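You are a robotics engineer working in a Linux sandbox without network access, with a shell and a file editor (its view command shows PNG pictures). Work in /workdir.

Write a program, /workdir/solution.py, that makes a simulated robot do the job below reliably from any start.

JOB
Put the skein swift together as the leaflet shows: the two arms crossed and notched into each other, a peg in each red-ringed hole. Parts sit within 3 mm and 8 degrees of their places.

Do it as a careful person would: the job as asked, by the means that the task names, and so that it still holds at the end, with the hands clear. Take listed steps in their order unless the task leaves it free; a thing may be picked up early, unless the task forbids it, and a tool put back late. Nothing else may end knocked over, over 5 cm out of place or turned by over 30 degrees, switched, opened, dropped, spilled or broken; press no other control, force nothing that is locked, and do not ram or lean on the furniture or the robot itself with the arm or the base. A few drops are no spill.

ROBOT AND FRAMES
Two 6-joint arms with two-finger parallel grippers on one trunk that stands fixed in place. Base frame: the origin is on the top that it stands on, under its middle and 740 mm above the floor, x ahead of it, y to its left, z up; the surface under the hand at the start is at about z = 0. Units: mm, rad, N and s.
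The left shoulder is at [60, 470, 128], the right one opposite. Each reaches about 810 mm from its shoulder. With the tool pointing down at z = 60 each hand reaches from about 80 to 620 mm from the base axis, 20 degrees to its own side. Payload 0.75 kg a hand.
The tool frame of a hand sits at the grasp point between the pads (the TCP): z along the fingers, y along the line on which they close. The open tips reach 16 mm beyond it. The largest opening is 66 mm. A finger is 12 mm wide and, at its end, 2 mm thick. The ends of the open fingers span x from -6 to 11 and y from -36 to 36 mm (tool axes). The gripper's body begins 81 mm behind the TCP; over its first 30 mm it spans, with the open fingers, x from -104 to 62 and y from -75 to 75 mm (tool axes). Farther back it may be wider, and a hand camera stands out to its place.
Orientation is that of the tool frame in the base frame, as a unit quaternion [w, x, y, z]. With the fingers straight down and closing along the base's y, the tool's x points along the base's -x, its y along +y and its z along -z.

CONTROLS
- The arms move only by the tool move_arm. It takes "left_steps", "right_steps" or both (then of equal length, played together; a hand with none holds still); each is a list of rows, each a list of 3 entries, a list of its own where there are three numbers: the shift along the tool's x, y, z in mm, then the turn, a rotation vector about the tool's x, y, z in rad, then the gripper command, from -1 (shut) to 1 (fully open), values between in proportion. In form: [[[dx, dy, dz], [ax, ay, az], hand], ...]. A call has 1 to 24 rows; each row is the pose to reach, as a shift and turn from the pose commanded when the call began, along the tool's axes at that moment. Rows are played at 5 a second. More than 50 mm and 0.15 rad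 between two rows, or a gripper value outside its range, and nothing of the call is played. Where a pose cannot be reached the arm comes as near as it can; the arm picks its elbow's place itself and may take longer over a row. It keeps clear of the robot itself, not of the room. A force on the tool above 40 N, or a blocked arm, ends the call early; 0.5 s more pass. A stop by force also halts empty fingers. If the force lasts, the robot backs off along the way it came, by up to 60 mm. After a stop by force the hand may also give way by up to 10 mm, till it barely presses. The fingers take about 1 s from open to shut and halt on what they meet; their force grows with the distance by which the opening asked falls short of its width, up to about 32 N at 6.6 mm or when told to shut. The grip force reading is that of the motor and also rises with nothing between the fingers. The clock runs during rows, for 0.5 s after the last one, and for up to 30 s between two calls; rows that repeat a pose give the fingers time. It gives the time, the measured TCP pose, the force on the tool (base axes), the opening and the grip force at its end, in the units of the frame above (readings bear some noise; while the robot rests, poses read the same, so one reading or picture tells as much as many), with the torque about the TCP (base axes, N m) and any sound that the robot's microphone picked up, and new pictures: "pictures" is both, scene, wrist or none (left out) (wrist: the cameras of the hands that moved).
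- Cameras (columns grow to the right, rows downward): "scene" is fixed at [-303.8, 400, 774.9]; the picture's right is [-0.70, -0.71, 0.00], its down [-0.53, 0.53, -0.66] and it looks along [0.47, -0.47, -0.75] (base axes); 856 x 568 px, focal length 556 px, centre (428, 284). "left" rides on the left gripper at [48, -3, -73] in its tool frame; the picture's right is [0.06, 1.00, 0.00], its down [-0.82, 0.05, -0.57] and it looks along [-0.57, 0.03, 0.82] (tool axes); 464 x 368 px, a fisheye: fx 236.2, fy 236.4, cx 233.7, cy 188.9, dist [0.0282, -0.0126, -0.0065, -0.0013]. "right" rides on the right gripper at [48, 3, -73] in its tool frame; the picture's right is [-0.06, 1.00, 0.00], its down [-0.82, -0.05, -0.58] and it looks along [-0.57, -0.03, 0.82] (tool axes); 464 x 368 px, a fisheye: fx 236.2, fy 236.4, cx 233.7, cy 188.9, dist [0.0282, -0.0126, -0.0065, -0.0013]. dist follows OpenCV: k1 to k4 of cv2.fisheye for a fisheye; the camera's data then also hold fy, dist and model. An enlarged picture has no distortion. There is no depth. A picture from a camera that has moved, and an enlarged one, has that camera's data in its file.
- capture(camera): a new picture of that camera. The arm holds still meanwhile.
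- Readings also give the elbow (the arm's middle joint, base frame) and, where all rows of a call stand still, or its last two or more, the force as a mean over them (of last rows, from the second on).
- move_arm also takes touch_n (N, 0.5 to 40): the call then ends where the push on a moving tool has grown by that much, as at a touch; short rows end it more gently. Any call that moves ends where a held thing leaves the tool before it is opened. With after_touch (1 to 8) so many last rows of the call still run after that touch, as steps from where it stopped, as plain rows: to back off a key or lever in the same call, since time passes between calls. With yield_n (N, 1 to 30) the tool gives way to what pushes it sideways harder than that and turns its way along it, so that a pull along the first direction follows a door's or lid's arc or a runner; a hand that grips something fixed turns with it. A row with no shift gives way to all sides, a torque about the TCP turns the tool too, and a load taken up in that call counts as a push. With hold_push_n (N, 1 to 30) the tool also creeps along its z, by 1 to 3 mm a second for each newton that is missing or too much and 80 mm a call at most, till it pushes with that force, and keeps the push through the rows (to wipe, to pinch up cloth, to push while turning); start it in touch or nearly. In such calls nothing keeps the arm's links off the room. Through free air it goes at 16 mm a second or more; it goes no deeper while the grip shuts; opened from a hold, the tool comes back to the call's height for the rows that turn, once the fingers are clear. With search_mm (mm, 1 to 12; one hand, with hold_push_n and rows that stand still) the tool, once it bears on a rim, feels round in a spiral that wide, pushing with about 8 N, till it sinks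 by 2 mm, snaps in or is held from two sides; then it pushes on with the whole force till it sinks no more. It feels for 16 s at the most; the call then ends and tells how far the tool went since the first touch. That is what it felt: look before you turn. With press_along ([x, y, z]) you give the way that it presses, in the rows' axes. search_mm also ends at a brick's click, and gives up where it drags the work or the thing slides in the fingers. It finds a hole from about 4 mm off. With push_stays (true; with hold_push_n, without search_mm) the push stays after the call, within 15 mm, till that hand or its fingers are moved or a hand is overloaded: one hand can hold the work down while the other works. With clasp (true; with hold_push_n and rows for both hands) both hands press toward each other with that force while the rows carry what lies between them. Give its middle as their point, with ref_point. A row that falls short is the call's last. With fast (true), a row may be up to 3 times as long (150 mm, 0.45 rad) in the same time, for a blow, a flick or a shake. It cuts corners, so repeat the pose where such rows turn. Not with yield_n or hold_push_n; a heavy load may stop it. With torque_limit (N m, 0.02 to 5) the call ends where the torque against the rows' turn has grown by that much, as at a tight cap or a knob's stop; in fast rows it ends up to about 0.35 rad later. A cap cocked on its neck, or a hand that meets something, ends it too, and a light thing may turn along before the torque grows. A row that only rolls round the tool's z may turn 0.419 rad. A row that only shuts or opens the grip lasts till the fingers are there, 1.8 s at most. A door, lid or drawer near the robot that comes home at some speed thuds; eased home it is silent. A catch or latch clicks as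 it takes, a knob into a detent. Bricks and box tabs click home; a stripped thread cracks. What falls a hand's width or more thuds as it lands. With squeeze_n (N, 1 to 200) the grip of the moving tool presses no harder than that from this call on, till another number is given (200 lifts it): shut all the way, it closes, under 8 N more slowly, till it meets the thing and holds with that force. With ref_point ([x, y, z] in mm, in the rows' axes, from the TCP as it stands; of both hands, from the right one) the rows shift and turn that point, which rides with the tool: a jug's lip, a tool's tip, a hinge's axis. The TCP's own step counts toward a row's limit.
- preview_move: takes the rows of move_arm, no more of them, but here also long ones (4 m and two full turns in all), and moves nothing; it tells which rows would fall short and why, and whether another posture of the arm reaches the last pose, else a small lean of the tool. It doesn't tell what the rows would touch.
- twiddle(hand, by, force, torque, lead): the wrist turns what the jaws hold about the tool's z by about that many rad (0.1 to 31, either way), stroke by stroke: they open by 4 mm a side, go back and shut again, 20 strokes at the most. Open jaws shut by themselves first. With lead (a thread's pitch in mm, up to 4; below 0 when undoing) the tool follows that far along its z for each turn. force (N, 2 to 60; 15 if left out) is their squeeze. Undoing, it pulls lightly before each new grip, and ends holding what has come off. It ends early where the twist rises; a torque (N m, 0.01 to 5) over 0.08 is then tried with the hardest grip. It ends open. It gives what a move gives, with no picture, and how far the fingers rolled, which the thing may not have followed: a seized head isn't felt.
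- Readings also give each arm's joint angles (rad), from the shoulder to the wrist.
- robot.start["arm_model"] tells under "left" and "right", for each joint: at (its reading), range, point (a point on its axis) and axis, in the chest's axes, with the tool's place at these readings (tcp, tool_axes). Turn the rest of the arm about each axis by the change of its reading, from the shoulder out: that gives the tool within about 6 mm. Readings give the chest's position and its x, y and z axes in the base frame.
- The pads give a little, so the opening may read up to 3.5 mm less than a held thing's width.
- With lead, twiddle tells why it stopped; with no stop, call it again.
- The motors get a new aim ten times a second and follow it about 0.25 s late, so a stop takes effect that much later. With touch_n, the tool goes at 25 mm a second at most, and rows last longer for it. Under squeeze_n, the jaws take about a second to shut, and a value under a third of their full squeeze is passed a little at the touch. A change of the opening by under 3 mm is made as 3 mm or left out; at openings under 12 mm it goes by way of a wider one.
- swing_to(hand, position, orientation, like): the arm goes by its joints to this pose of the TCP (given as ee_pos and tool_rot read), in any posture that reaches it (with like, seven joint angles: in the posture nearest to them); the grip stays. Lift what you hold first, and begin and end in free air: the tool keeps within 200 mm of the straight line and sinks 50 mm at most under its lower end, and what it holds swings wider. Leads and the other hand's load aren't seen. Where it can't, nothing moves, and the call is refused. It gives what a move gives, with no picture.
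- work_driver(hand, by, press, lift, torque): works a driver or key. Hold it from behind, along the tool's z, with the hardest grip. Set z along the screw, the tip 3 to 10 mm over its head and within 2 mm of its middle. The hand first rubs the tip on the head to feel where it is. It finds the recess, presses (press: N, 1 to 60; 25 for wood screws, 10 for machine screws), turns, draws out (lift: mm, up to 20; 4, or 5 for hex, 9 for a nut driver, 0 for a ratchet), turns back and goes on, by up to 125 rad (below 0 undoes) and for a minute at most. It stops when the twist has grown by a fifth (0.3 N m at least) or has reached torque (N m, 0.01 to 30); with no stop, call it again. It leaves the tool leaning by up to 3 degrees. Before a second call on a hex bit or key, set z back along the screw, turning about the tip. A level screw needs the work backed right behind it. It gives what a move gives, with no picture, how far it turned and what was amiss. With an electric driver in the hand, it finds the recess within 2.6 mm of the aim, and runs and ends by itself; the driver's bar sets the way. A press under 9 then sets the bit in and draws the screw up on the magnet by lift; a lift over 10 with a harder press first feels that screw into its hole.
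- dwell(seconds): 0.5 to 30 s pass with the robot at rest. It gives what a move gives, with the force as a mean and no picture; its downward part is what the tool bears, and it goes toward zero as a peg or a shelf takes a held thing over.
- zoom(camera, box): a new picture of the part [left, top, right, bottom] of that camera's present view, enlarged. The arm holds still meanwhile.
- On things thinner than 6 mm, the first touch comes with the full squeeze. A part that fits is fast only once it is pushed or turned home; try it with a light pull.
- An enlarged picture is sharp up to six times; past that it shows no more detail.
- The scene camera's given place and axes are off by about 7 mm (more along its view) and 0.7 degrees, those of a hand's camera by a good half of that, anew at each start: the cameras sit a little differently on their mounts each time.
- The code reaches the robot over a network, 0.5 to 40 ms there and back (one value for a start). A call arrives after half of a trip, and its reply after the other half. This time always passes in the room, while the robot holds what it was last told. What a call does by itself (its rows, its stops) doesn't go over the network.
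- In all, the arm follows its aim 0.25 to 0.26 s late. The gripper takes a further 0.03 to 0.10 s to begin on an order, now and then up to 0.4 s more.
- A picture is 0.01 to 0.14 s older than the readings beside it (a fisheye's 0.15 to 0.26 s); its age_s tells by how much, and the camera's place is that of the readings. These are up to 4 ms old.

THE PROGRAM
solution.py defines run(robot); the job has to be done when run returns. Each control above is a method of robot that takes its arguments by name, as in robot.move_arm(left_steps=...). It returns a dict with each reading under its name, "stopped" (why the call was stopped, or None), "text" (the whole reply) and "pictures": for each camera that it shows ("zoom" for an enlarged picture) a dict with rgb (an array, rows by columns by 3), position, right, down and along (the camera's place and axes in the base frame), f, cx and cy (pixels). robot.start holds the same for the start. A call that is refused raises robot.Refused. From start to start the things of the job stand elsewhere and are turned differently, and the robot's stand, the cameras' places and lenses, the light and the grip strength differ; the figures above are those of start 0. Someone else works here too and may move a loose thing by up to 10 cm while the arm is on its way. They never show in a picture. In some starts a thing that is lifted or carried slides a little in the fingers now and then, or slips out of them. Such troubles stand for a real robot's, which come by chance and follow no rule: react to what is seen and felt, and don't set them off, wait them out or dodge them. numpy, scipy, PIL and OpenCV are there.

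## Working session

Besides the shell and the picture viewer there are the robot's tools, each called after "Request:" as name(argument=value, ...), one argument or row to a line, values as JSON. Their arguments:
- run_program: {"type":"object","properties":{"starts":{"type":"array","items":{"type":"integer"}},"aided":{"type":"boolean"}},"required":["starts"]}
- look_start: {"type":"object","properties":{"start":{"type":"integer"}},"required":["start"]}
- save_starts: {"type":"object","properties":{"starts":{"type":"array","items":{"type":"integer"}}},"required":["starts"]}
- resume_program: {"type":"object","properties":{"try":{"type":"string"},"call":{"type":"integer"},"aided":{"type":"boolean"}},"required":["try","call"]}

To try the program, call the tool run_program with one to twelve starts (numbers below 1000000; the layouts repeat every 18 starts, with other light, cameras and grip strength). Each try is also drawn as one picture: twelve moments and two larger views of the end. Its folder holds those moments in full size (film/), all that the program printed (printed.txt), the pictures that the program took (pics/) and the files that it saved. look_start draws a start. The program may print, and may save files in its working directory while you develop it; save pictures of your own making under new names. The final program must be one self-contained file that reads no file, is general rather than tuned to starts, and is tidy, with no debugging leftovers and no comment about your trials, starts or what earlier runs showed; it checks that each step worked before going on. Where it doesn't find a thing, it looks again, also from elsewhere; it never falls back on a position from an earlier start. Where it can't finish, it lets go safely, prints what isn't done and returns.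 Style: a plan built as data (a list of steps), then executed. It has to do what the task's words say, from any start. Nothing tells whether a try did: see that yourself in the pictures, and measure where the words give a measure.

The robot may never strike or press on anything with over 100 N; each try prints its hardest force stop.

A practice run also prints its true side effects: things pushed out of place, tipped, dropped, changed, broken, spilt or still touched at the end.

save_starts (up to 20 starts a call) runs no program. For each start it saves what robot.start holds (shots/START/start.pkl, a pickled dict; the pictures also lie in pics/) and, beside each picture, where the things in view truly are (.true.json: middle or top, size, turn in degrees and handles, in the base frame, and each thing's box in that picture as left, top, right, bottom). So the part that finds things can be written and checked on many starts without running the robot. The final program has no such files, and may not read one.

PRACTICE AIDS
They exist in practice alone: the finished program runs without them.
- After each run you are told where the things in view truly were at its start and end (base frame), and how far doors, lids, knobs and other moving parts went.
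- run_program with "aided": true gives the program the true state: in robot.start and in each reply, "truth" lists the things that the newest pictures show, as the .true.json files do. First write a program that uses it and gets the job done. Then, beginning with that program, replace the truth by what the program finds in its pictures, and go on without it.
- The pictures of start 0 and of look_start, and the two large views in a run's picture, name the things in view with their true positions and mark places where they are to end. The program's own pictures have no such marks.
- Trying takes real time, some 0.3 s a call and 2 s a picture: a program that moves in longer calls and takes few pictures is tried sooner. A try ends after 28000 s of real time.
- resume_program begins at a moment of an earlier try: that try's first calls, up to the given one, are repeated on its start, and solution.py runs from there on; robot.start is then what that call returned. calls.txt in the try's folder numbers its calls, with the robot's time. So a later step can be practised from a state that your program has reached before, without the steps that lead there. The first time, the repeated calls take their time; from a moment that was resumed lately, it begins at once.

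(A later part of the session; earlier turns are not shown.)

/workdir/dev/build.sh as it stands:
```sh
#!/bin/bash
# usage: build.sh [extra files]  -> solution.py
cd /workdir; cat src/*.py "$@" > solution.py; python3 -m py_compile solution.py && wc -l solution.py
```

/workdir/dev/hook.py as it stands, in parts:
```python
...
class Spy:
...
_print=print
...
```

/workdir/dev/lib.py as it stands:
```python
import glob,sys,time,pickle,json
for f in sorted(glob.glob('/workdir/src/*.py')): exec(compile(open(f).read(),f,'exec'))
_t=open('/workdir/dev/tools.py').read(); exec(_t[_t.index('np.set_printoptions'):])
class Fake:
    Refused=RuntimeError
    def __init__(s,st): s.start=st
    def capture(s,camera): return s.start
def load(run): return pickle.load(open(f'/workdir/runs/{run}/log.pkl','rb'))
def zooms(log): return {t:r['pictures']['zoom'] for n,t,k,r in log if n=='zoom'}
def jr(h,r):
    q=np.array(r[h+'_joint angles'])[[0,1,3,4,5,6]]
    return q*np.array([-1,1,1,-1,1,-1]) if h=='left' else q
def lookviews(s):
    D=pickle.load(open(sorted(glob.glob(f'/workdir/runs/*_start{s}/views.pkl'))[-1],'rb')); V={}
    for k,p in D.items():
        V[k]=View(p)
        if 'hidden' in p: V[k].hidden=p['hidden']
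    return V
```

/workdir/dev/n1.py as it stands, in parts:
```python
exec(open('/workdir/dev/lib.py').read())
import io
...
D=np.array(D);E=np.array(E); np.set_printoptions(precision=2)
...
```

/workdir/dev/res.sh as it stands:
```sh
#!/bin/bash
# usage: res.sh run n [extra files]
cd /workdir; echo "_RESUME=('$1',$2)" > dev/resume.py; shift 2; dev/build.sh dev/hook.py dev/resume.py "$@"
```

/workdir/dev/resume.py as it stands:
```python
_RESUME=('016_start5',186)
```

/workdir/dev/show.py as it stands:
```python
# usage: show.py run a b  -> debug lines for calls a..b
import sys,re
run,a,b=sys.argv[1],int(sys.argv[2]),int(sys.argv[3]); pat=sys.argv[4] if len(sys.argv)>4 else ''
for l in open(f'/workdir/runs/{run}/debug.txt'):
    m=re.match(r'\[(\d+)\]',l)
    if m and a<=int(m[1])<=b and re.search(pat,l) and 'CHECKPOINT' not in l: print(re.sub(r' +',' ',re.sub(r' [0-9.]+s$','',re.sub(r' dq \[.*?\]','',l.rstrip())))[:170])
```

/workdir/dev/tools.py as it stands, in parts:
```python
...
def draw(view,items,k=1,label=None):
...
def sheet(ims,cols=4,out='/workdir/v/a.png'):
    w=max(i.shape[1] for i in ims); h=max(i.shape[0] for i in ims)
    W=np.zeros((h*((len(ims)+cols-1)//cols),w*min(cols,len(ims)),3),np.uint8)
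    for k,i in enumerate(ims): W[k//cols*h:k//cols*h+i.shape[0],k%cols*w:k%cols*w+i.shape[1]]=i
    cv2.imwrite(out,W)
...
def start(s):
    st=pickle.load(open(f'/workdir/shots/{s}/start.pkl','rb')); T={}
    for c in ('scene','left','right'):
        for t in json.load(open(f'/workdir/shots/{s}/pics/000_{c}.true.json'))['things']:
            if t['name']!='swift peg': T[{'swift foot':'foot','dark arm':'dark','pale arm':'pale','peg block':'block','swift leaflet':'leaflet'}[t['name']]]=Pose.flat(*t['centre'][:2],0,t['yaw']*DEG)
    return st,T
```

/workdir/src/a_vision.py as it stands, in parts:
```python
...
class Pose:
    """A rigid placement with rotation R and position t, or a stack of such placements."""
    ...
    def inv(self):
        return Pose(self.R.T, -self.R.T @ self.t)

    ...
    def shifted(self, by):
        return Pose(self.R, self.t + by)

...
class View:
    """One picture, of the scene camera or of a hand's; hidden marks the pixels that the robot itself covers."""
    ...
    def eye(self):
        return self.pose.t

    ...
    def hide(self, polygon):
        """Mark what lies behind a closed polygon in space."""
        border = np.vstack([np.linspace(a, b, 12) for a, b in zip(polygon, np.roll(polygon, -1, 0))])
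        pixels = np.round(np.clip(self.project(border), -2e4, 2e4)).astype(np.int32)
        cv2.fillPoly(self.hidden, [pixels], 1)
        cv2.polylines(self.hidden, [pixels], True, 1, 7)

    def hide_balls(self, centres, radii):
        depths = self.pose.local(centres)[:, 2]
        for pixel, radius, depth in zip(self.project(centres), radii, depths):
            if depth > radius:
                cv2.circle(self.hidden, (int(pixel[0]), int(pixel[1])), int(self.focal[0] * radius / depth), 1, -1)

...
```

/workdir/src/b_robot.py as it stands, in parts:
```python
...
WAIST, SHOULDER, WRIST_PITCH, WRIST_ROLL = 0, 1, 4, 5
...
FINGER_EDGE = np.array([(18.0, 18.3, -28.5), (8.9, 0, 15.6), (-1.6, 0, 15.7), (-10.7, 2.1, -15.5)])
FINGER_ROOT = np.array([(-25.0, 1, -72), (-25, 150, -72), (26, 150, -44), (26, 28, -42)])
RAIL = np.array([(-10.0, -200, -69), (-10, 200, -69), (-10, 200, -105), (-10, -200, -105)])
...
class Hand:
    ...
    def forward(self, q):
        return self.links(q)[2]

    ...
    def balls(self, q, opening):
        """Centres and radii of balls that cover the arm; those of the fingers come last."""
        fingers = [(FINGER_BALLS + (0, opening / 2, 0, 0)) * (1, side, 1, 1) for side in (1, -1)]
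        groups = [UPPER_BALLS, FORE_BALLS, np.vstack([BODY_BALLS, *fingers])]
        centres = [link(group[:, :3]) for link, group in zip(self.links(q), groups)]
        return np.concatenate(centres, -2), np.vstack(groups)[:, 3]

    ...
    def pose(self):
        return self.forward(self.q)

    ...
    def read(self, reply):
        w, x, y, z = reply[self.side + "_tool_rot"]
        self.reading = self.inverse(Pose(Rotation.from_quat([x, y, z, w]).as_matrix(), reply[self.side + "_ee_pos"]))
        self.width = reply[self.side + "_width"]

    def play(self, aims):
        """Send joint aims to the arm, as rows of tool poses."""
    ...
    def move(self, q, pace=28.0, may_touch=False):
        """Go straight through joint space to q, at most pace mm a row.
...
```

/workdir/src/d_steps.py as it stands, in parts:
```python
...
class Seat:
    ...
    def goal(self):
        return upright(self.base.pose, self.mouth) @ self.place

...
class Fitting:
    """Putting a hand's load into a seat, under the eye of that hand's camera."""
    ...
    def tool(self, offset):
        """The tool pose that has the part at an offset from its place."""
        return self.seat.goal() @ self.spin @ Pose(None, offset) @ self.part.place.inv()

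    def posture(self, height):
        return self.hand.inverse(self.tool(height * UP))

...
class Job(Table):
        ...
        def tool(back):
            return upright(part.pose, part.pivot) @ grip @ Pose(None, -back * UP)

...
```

```bash
cd /workdir && cat > dev/rp.py <<'EOF'
exec(open('/workdir/dev/lib.py').read())
import io
from PIL import Image
_cache={}
def _run(run):
    if run not in _cache: _cache[run]=(*load(run),pickle.load(open(f'/workdir/runs/{run}/ck.pkl','rb'))[0])
    return _cache[run]
def _loads(b,robot):
    class U(pickle.Unpickler):
        def persistent_load(s,p): return globals()[p[1]] if p[0]=='cls' else robot if p[0]=='robot' else View(robot.start['pictures'][p[1]])
        def find_class(s,m,n): return globals()[n] if n in globals() and not m.startswith('numpy') else super().find_class(m,n)
    return U(io.BytesIO(b)).load()
def picture(run,n,off=0):
    f=glob.glob(f'/workdir/runs/{run}/pics/{n-off:03d}_*.png')[0]; d=json.load(open(f[:-3]+'json')); d['rgb']=np.array(Image.open(f).convert('RGB')); return d
def entries(run): return [(i,v[0],v[1],v[2]) for i,v in enumerate(_run(run)[1])]
def replay(run,i,off=0):
    log,views,st=_run(run); n,name,tn,R,t,b=views[i]; J=_loads(b,Fake(st)); k=log[n-1-off][1]; p=picture(run,n,off)
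    thing=[x for x in J.things if x.name==tn][0]
    if k['camera']=='scene':
        v=View(p); v.hide_balls(np.linspace((0, 0, 30), (-230, 0, 780), 40), np.r_[48, 45, 40, np.full(37, 26)])
        for h in J.hands: v.hide_balls(*h.balls(h.q,h.width))
    else:
        h=J.hands[k['camera']=='right']; v=View(p,h); v.pose=Pose(R,t); tool=v.pose@h.mount.inv(); v.hide(tool(RAIL))
        for side in (1,-1): v.hide(tool((np.vstack([FINGER_EDGE, FINGER_ROOT]) + (0, h.width / 2, 0)) * (1, side, 1)))
    v.pose=Pose(R,t)
    return J,v,thing
EOF
python3 - <<'EOF'
exec(open('/workdir/dev/rp.py').read())
ims=[]
for run,ns in (('016_start16',(190,193,198,204)),('016_start10',(180,182,237,242))):
    for i,n,name,tn in entries(run):
        if n in ns and name=='track' and 'peg' in tn:
            J,v,t=replay(run,i); im=draw(v,[(t.shape,t.pose)],1,f"{run} {n} {tn}"); ims.append(cv2.resize(im,(400,int(400*im.shape[0]/im.shape[1]))))
sheet(ims,4)
EOF
python3 dev/show.py 016_start16 183 199
```

```text
[183] move left tcp [276.2 22.5 159.8] err [-0.3 -1.3 0.9] F [0.9, -1.1, -6.2] w 41.9
[184] move left tcp [270.5 33.2 194.6] err [-1.6 -1.5 2.3] F [-0.4, -0.7, -5.1] w 41.9
[185] spot dark arm ok s0.92 n296 e0.44 [183.5 -48. 43.8] yaw33.5 ax[-0. -0.1] d[ 0.2 0.5 -0.6]
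[185] holds True miss [0.1 0.3 1.2] tilt 0.6 s0.95 e0.5
[185] choose left peg 2 seat 2 pick 0.0 total 0.7 lean 22
[185] route left 1 -> [-1.2 -0.7 2.4 -0.1 1. 0.2]
[186] move left tcp [131.9 251.4 157.9] err [-1.1 0.2 3.9] F [3.6, -4.2, 2.5] w 41.9
[187] learn [ 0.5 -0.6 0.3 -4.3 -1.6 -2.1] [-0.6 -0.4 0.2 2.8 0.4 -1.4] [-7.4 -3.8]
[187] spot peg block ok s0.89 n148 e0.54 [181.9 246. 0.3] yaw71.7 ax[-0.6 -0.2] d[ 1.1 -0.4 -0.8]
[187] track peg 2 ok s0.88 n43 e2.74 [138.8 228.1 10.9] yaw-78.3 ax[-0.3 0. ] d[-0.4 -0.4 0.1]
[188] move left tcp [136.4 235.6 113.4] err [-0.7 0.8 -0.8] F [1.1, 0.4, 4.6] w 41.9
[189] track peg 2 ok s0.93 n146 e0.32 [138.9 228.6 12. ] yaw-78.3 ax[-0.3 0.2] d[0.2 0.6 1.1]
[190] move left tcp [140.3 224.4 88.5] err [ 1.1 -1. -0.9] F [0.4, -0.5, 4.3] w 41.9
[191] track peg 2 ok s0.93 n137 e0.26 [138.9 228.4 12. ] yaw-78.3 ax[-0.3 0.3] d[-0. -0.2 0. ]
[192] grip left (0.0,) width 18.2
[193] move left tcp [139.8 224.9 124.7] err [-0.4 -0. 1.8] F [1.5, -0.6, -5.8] w 18.2
[194] track5 peg 2 ok s0.91 n105 e0.35 [139.3 228.3 49.1] yaw-78.4 ax[-0.3 1.3] d[-0.2 1.2 0.5]
[194] see_load left peg 2 hold [ 5. 0. 75.4] yaw-179.6 ax[21.3 0.4]
[194] route left 3 -> [-1.5 0.5 1.1 -0. 1.2 0. ]
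[195] move left tcp [182.8 94.6 187.7] err [-0.7 0.2 -0.5] F [-1.0, 7.6, -3.8] w 17.5
[196] move left tcp [151.7 -19.9 228.1] err [-1.3 0. -0.7] F [-1.4, 11.3, -5.0] w 17.5
[197] move left tcp [121.7 -97.2 160.1] err [ 2.7 2.5 -4. ] F [-1.1, 13.5, -1.4] w 17.5
[198] track5 peg 2 FAIL s0.42 n79 e0.94 
[198] PRINT put peg 3 of 4 in a red-ringed hole: the peg 2 cannot be made out in the fingers
[199] grip left (0.0,) width 17.5Traceback (most recent call last):
  File "<stdin>", line 6, in <module>
  File "<string>", line 17, in replay
  File "<string>", line 14, in picture
IndexError: list index out of range
```

View /workdir/v/a.png

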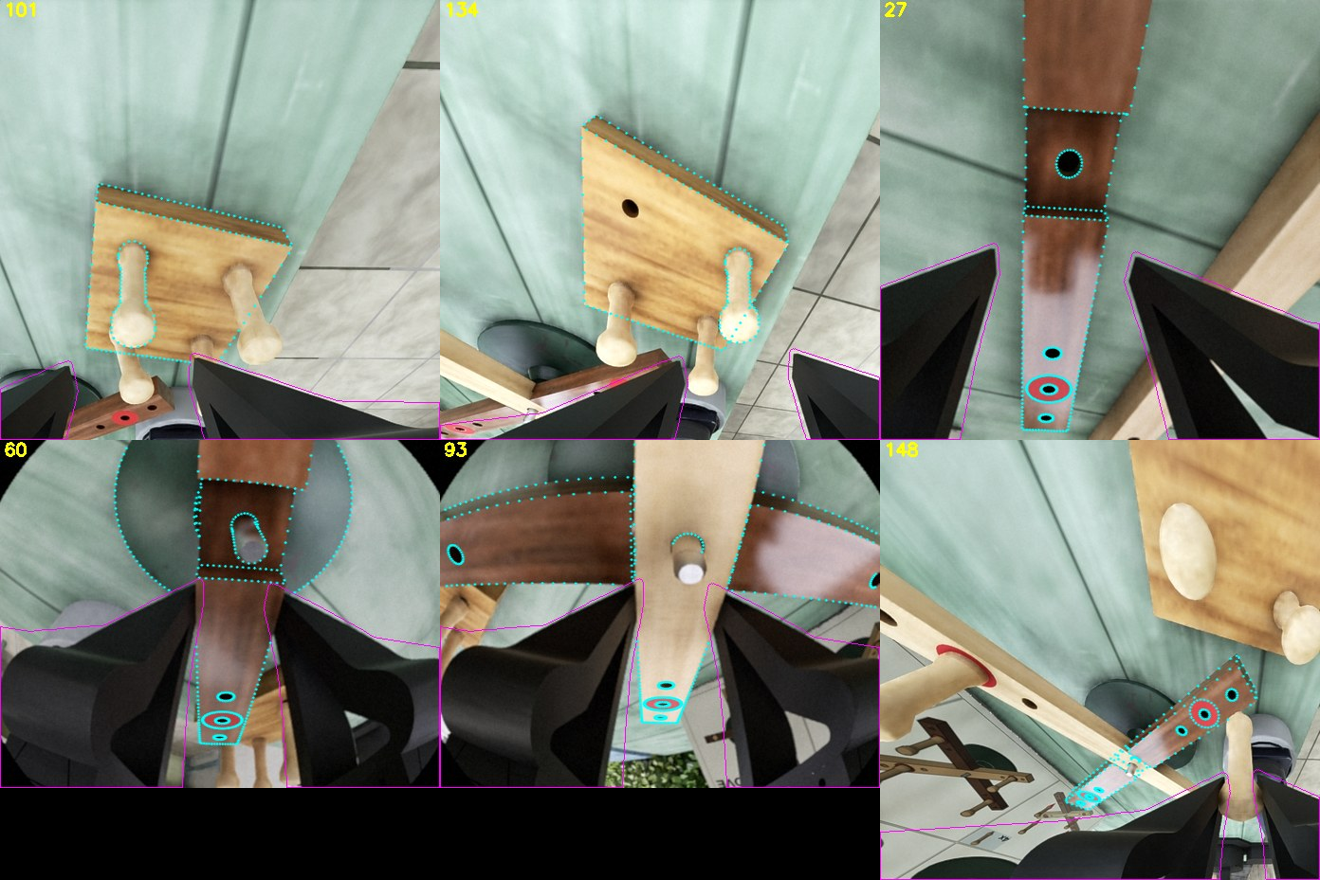

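```bash
cd /workdir && ls runs/016_start16/pics | grep png | sed -n 1,12p | tr '\n' ' '; ls runs/016_start16/o_* | sed -n 1,12p | xargs -n1 basename | tr '\n' ' '; echo; ls runs/016_start16/pics | grep png | sed -n 70,90p | tr '\n' ' '; ls runs/016_start16/o_* | sed -n 66,85p | xargs -n1 basename | tr '\n' ' '; cat runs/016_start16/pics/221_zoom.json
```

```text
000_left.png 000_right.png 000_scene.png 007_zoom.png 010_left.png 011_left.png 015_right.png 016_right.png 019_right.png 021_right.png 026_left.png 030_left.png o_005.jpg o_008.jpg o_012.jpg o_014.jpg o_016.jpg o_019.jpg o_022.jpg o_026.jpg o_029.jpg o_031.jpg o_034.jpg o_036.jpg 
207_zoom.png 210_zoom.png 212_zoom.png 217_zoom.png 219_zoom.png 221_zoom.png 223_zoom.png 226_zoom.png 231_zoom.png 235_zoom.png 237_zoom.png 239_zoom.png 242_zoom.png 244_zoom.png 246_zoom.png 248_zoom.png 250_zoom.png 252_zoom.png 254_zoom.png 256_zoom.png o_179.jpg o_181.jpg o_185.jpg o_187.jpg o_189.jpg o_191.jpg o_194.jpg o_198.jpg o_202.jpg o_204.jpg o_206.jpg o_208.jpg o_210.jpg o_212.jpg o_214.jpg o_216.jpg o_218.jpg o_220.jpg o_222.jpg {"position": [128.2, 310.5, 163.2], "right": [0.982, 0.1795, 0.0575], "down": [0.0572, -0.5745, 0.8165], "along": [0.1796, -0.7987, -0.5744], "f": 582.1, "cx": 190.5, "cy": 470.8, "age_s": 0.225}
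```

```bash
cd /workdir && python3 - <<'EOF'
s=open('dev/rp.py').read()
s=s.replace("""    f=glob.glob(f'/workdir/runs/{run}/pics/{n-off:03d}_*.png')[0]; d=""","""    calls=[i+1 for i,c in enumerate(_run(run)[0]) if c[0] in('zoom','capture')]; files=[f for f in sorted(glob.glob(f'/workdir/runs/{run}/pics/*.png'),key=lambda f:int(f.split('/')[-1].split('_')[0])) if '/000_' not in f]
    f=files[len(files)-len(calls)+calls.index(n-off)]; d=""")
open('dev/rp.py','w').write(s)
exec(s)
ims=[]
for run,ns in (('016_start16',(191,194,198,204)),('016_start10',(180,182,237,242))):
    for i,n,name,tn in entries(run):
        if n in ns and name=='track' and 'peg' in tn:
            J,v,t=replay(run,i); im=draw(v,[(t.shape,t.pose)],1,f"{run} {n} {tn}"); ims.append(cv2.resize(im,(400,int(400*im.shape[0]/im.shape[1]))))
sheet(ims,4)
EOF
```

```text
(no output)
```

View /workdir/v/a.png

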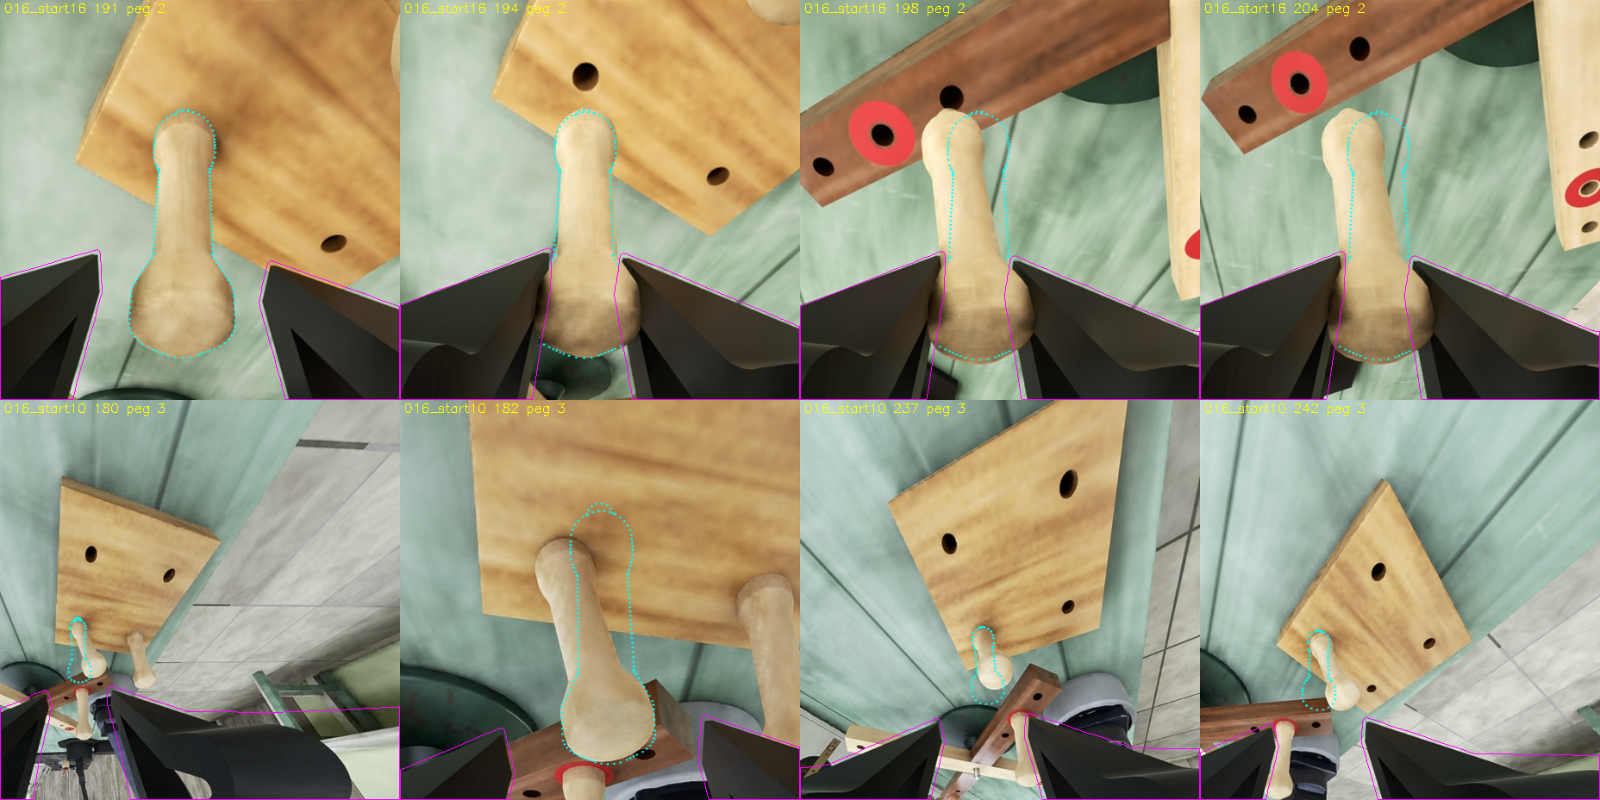

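```bash
cd /workdir && cat > dev/e11.py <<'EOF'


def _exp(self):
    hand=self.hand; rng=np.random.default_rng(1); J=[WAIST,WRIST_PITCH]
    hand.move(self.posture(self.seat.entry+36),12.0); hand.move(self.posture(self.seat.entry+28),6.0)
    tip=self.part.place(self.seat.mate); P=lambda q: hand.forward(q)(tip); q0=hand.q.copy()
    lev=np.array([np.linalg.norm(P(q0+1e-3*e)-P(q0))*1e3 for e in np.eye(6)]); lags0=hand.lags.copy()
    def relax():
        hand.play(np.tile(hand.reading+hand.lags.mean(0),(2,1)))
    for kind in ('plain','relax'):
        N=[];D=[];Z=[];RL=[];L=[]; hand.lags=lags0.copy()
        for i in range(8):
            self.seat.place=self.seat.place.shifted(np.r_[rng.uniform(-1,1,2),0])
            hand.move(self.posture(self.seat.entry+36),6.0); hand.move(self.posture(self.seat.entry+28),6.0)
            aim=self.seat.goal()(self.seat.mate); z0=P(hand.q)[2]; seq=[]
            for n in range(6):
                if kind=='relax': p=P(hand.q); relax(); RL.append(np.linalg.norm(P(hand.q)-p))
                e=(aim-P(hand.q))[:2]; seq.append(np.linalg.norm(e))
                if seq[-1]<0.8 or n==5: break
                q=hand.q; A=np.array([(P(q+1e-3*np.eye(6)[j])-P(q))[:2]*1e3 for j in J]).T; q[J]+=np.linalg.solve(A,e); hand.move(q,3.0)
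            Z.append(P(hand.q)[2]-z0)
            q=hand.q; q[SHOULDER]+=10/lev[1]; hand.move(q,3.0,may_touch=True); q[SHOULDER]=hand.q[SHOULDER]; D.append(np.linalg.norm((P(hand.q)-P(q))[:2])); N.append(np.round(seq,1).tolist())
        _print(kind,N,'\n  zcreep',np.round(Z,1),'plunge drift',np.round(D,1),'relax moves',np.round(np.percentile(RL,[50,90]),2) if RL else '', 'lags',hand.lags.ravel()*1e3)
    raise SystemExit
Fitting.run=_exp
def run(robot):
    try: _run(Spy(robot))
    except SystemExit: pass
EOF
dev/res.sh 016_start5 186 dev/e11.py
```

```text
1727 solution.py
```

Request:
resume_program(
  try="016_start5",
  call=186,
)

```text
start 5: the program ran to its end; ended at 430 s after 107 calls; force stops 0; side effects: sw peg2 is still touched; picture: runs/020_start5/film.png
truly, at the start (base frame, mm): swift foot middle [166.0, -55.0, 38.0], turned -107.0 degrees; dark arm middle [257.0, 132.0, 10.0], turned -4.0 degrees; pale arm middle [202.0, 267.0, 10.0], turned -11.0 degrees; swift peg middle [49.0, -201.0, 54.0], turned -119.0 degrees; swift peg middle [110.0, -234.0, 54.0], turned -119.0 degrees; swift peg middle [20.0, -253.0, 54.0], turned -119.0 degrees; swift peg middle [82.0, -287.0, 54.0], turned -119.0 degrees; swift leaflet middle [412.0, -163.0, 133.0], turned -103.0 degrees; peg block middle [65.0, -244.0, 12.0], turned -119.0 degrees
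truly, at the end (base frame, mm): swift foot middle [166.0, -55.0, 38.0], turned -107.0 degrees; dark arm middle [166.0, -55.0, 52.0], turned 30.0 degrees; pale arm middle [166.0, -55.0, 52.0], turned 120.0 degrees; swift peg middle [225.0, -154.0, 91.0], turned -150.0 degrees; swift peg middle [66.0, -112.0, 92.0], turned -107.0 degrees; swift peg middle [266.0, 5.0, 122.0], turned 166.0 degrees; swift peg middle [82.0, -287.0, 54.0], turned -119.0 degrees; swift leaflet middle [412.0, -163.0, 133.0], turned -103.0 degrees; peg block middle [65.0, -244.0, 12.0], turned -119.0 degrees
plain [[0.8, 2.4, 1.1, 1.7, 2.2, 1.1], [0.8], [1.5, 0.6], [0.8, 0.5], [1.8, 3.7, 0.3], [1.6, 1.8, 0.5], [1.1, 1.1, 0.9, 0.7], [0.6]] 
  zcreep [-4.   0.  -2.8  0.1 -4.7 -0.6  0.6  0. ] plunge drift [1.8 0.2 4.  2.1 1.1 2.  0.4 2. ] relax moves  lags [ -2.9 -31.5  -4.9  11.8 -10.1  -4.4   1.4  -6.8   8.8  19.2  -1.8  -2.9]
relax [[0.1], [1.9, 1.4, 2.6, 0.5], [0.8], [2.9, 0.2], [0.8, 1.1, 0.2], [0.9, 1.7, 0.4], [2.4, 0.3], [0.7]] 
  zcreep [ 0.7 -1.4 -1.1  0.9  0.2 -0.6  0.4  0. ] plunge drift [0.3 0.2 1.3 1.9 0.5 0.4 0.9 2.4] relax moves [0.4 1. ] lags [ -2.7 -33.3  -3.1  16.9  -2.9  -7.1  -0.3  -4.2   6.1  19.1  -3.7  -5.5]
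```

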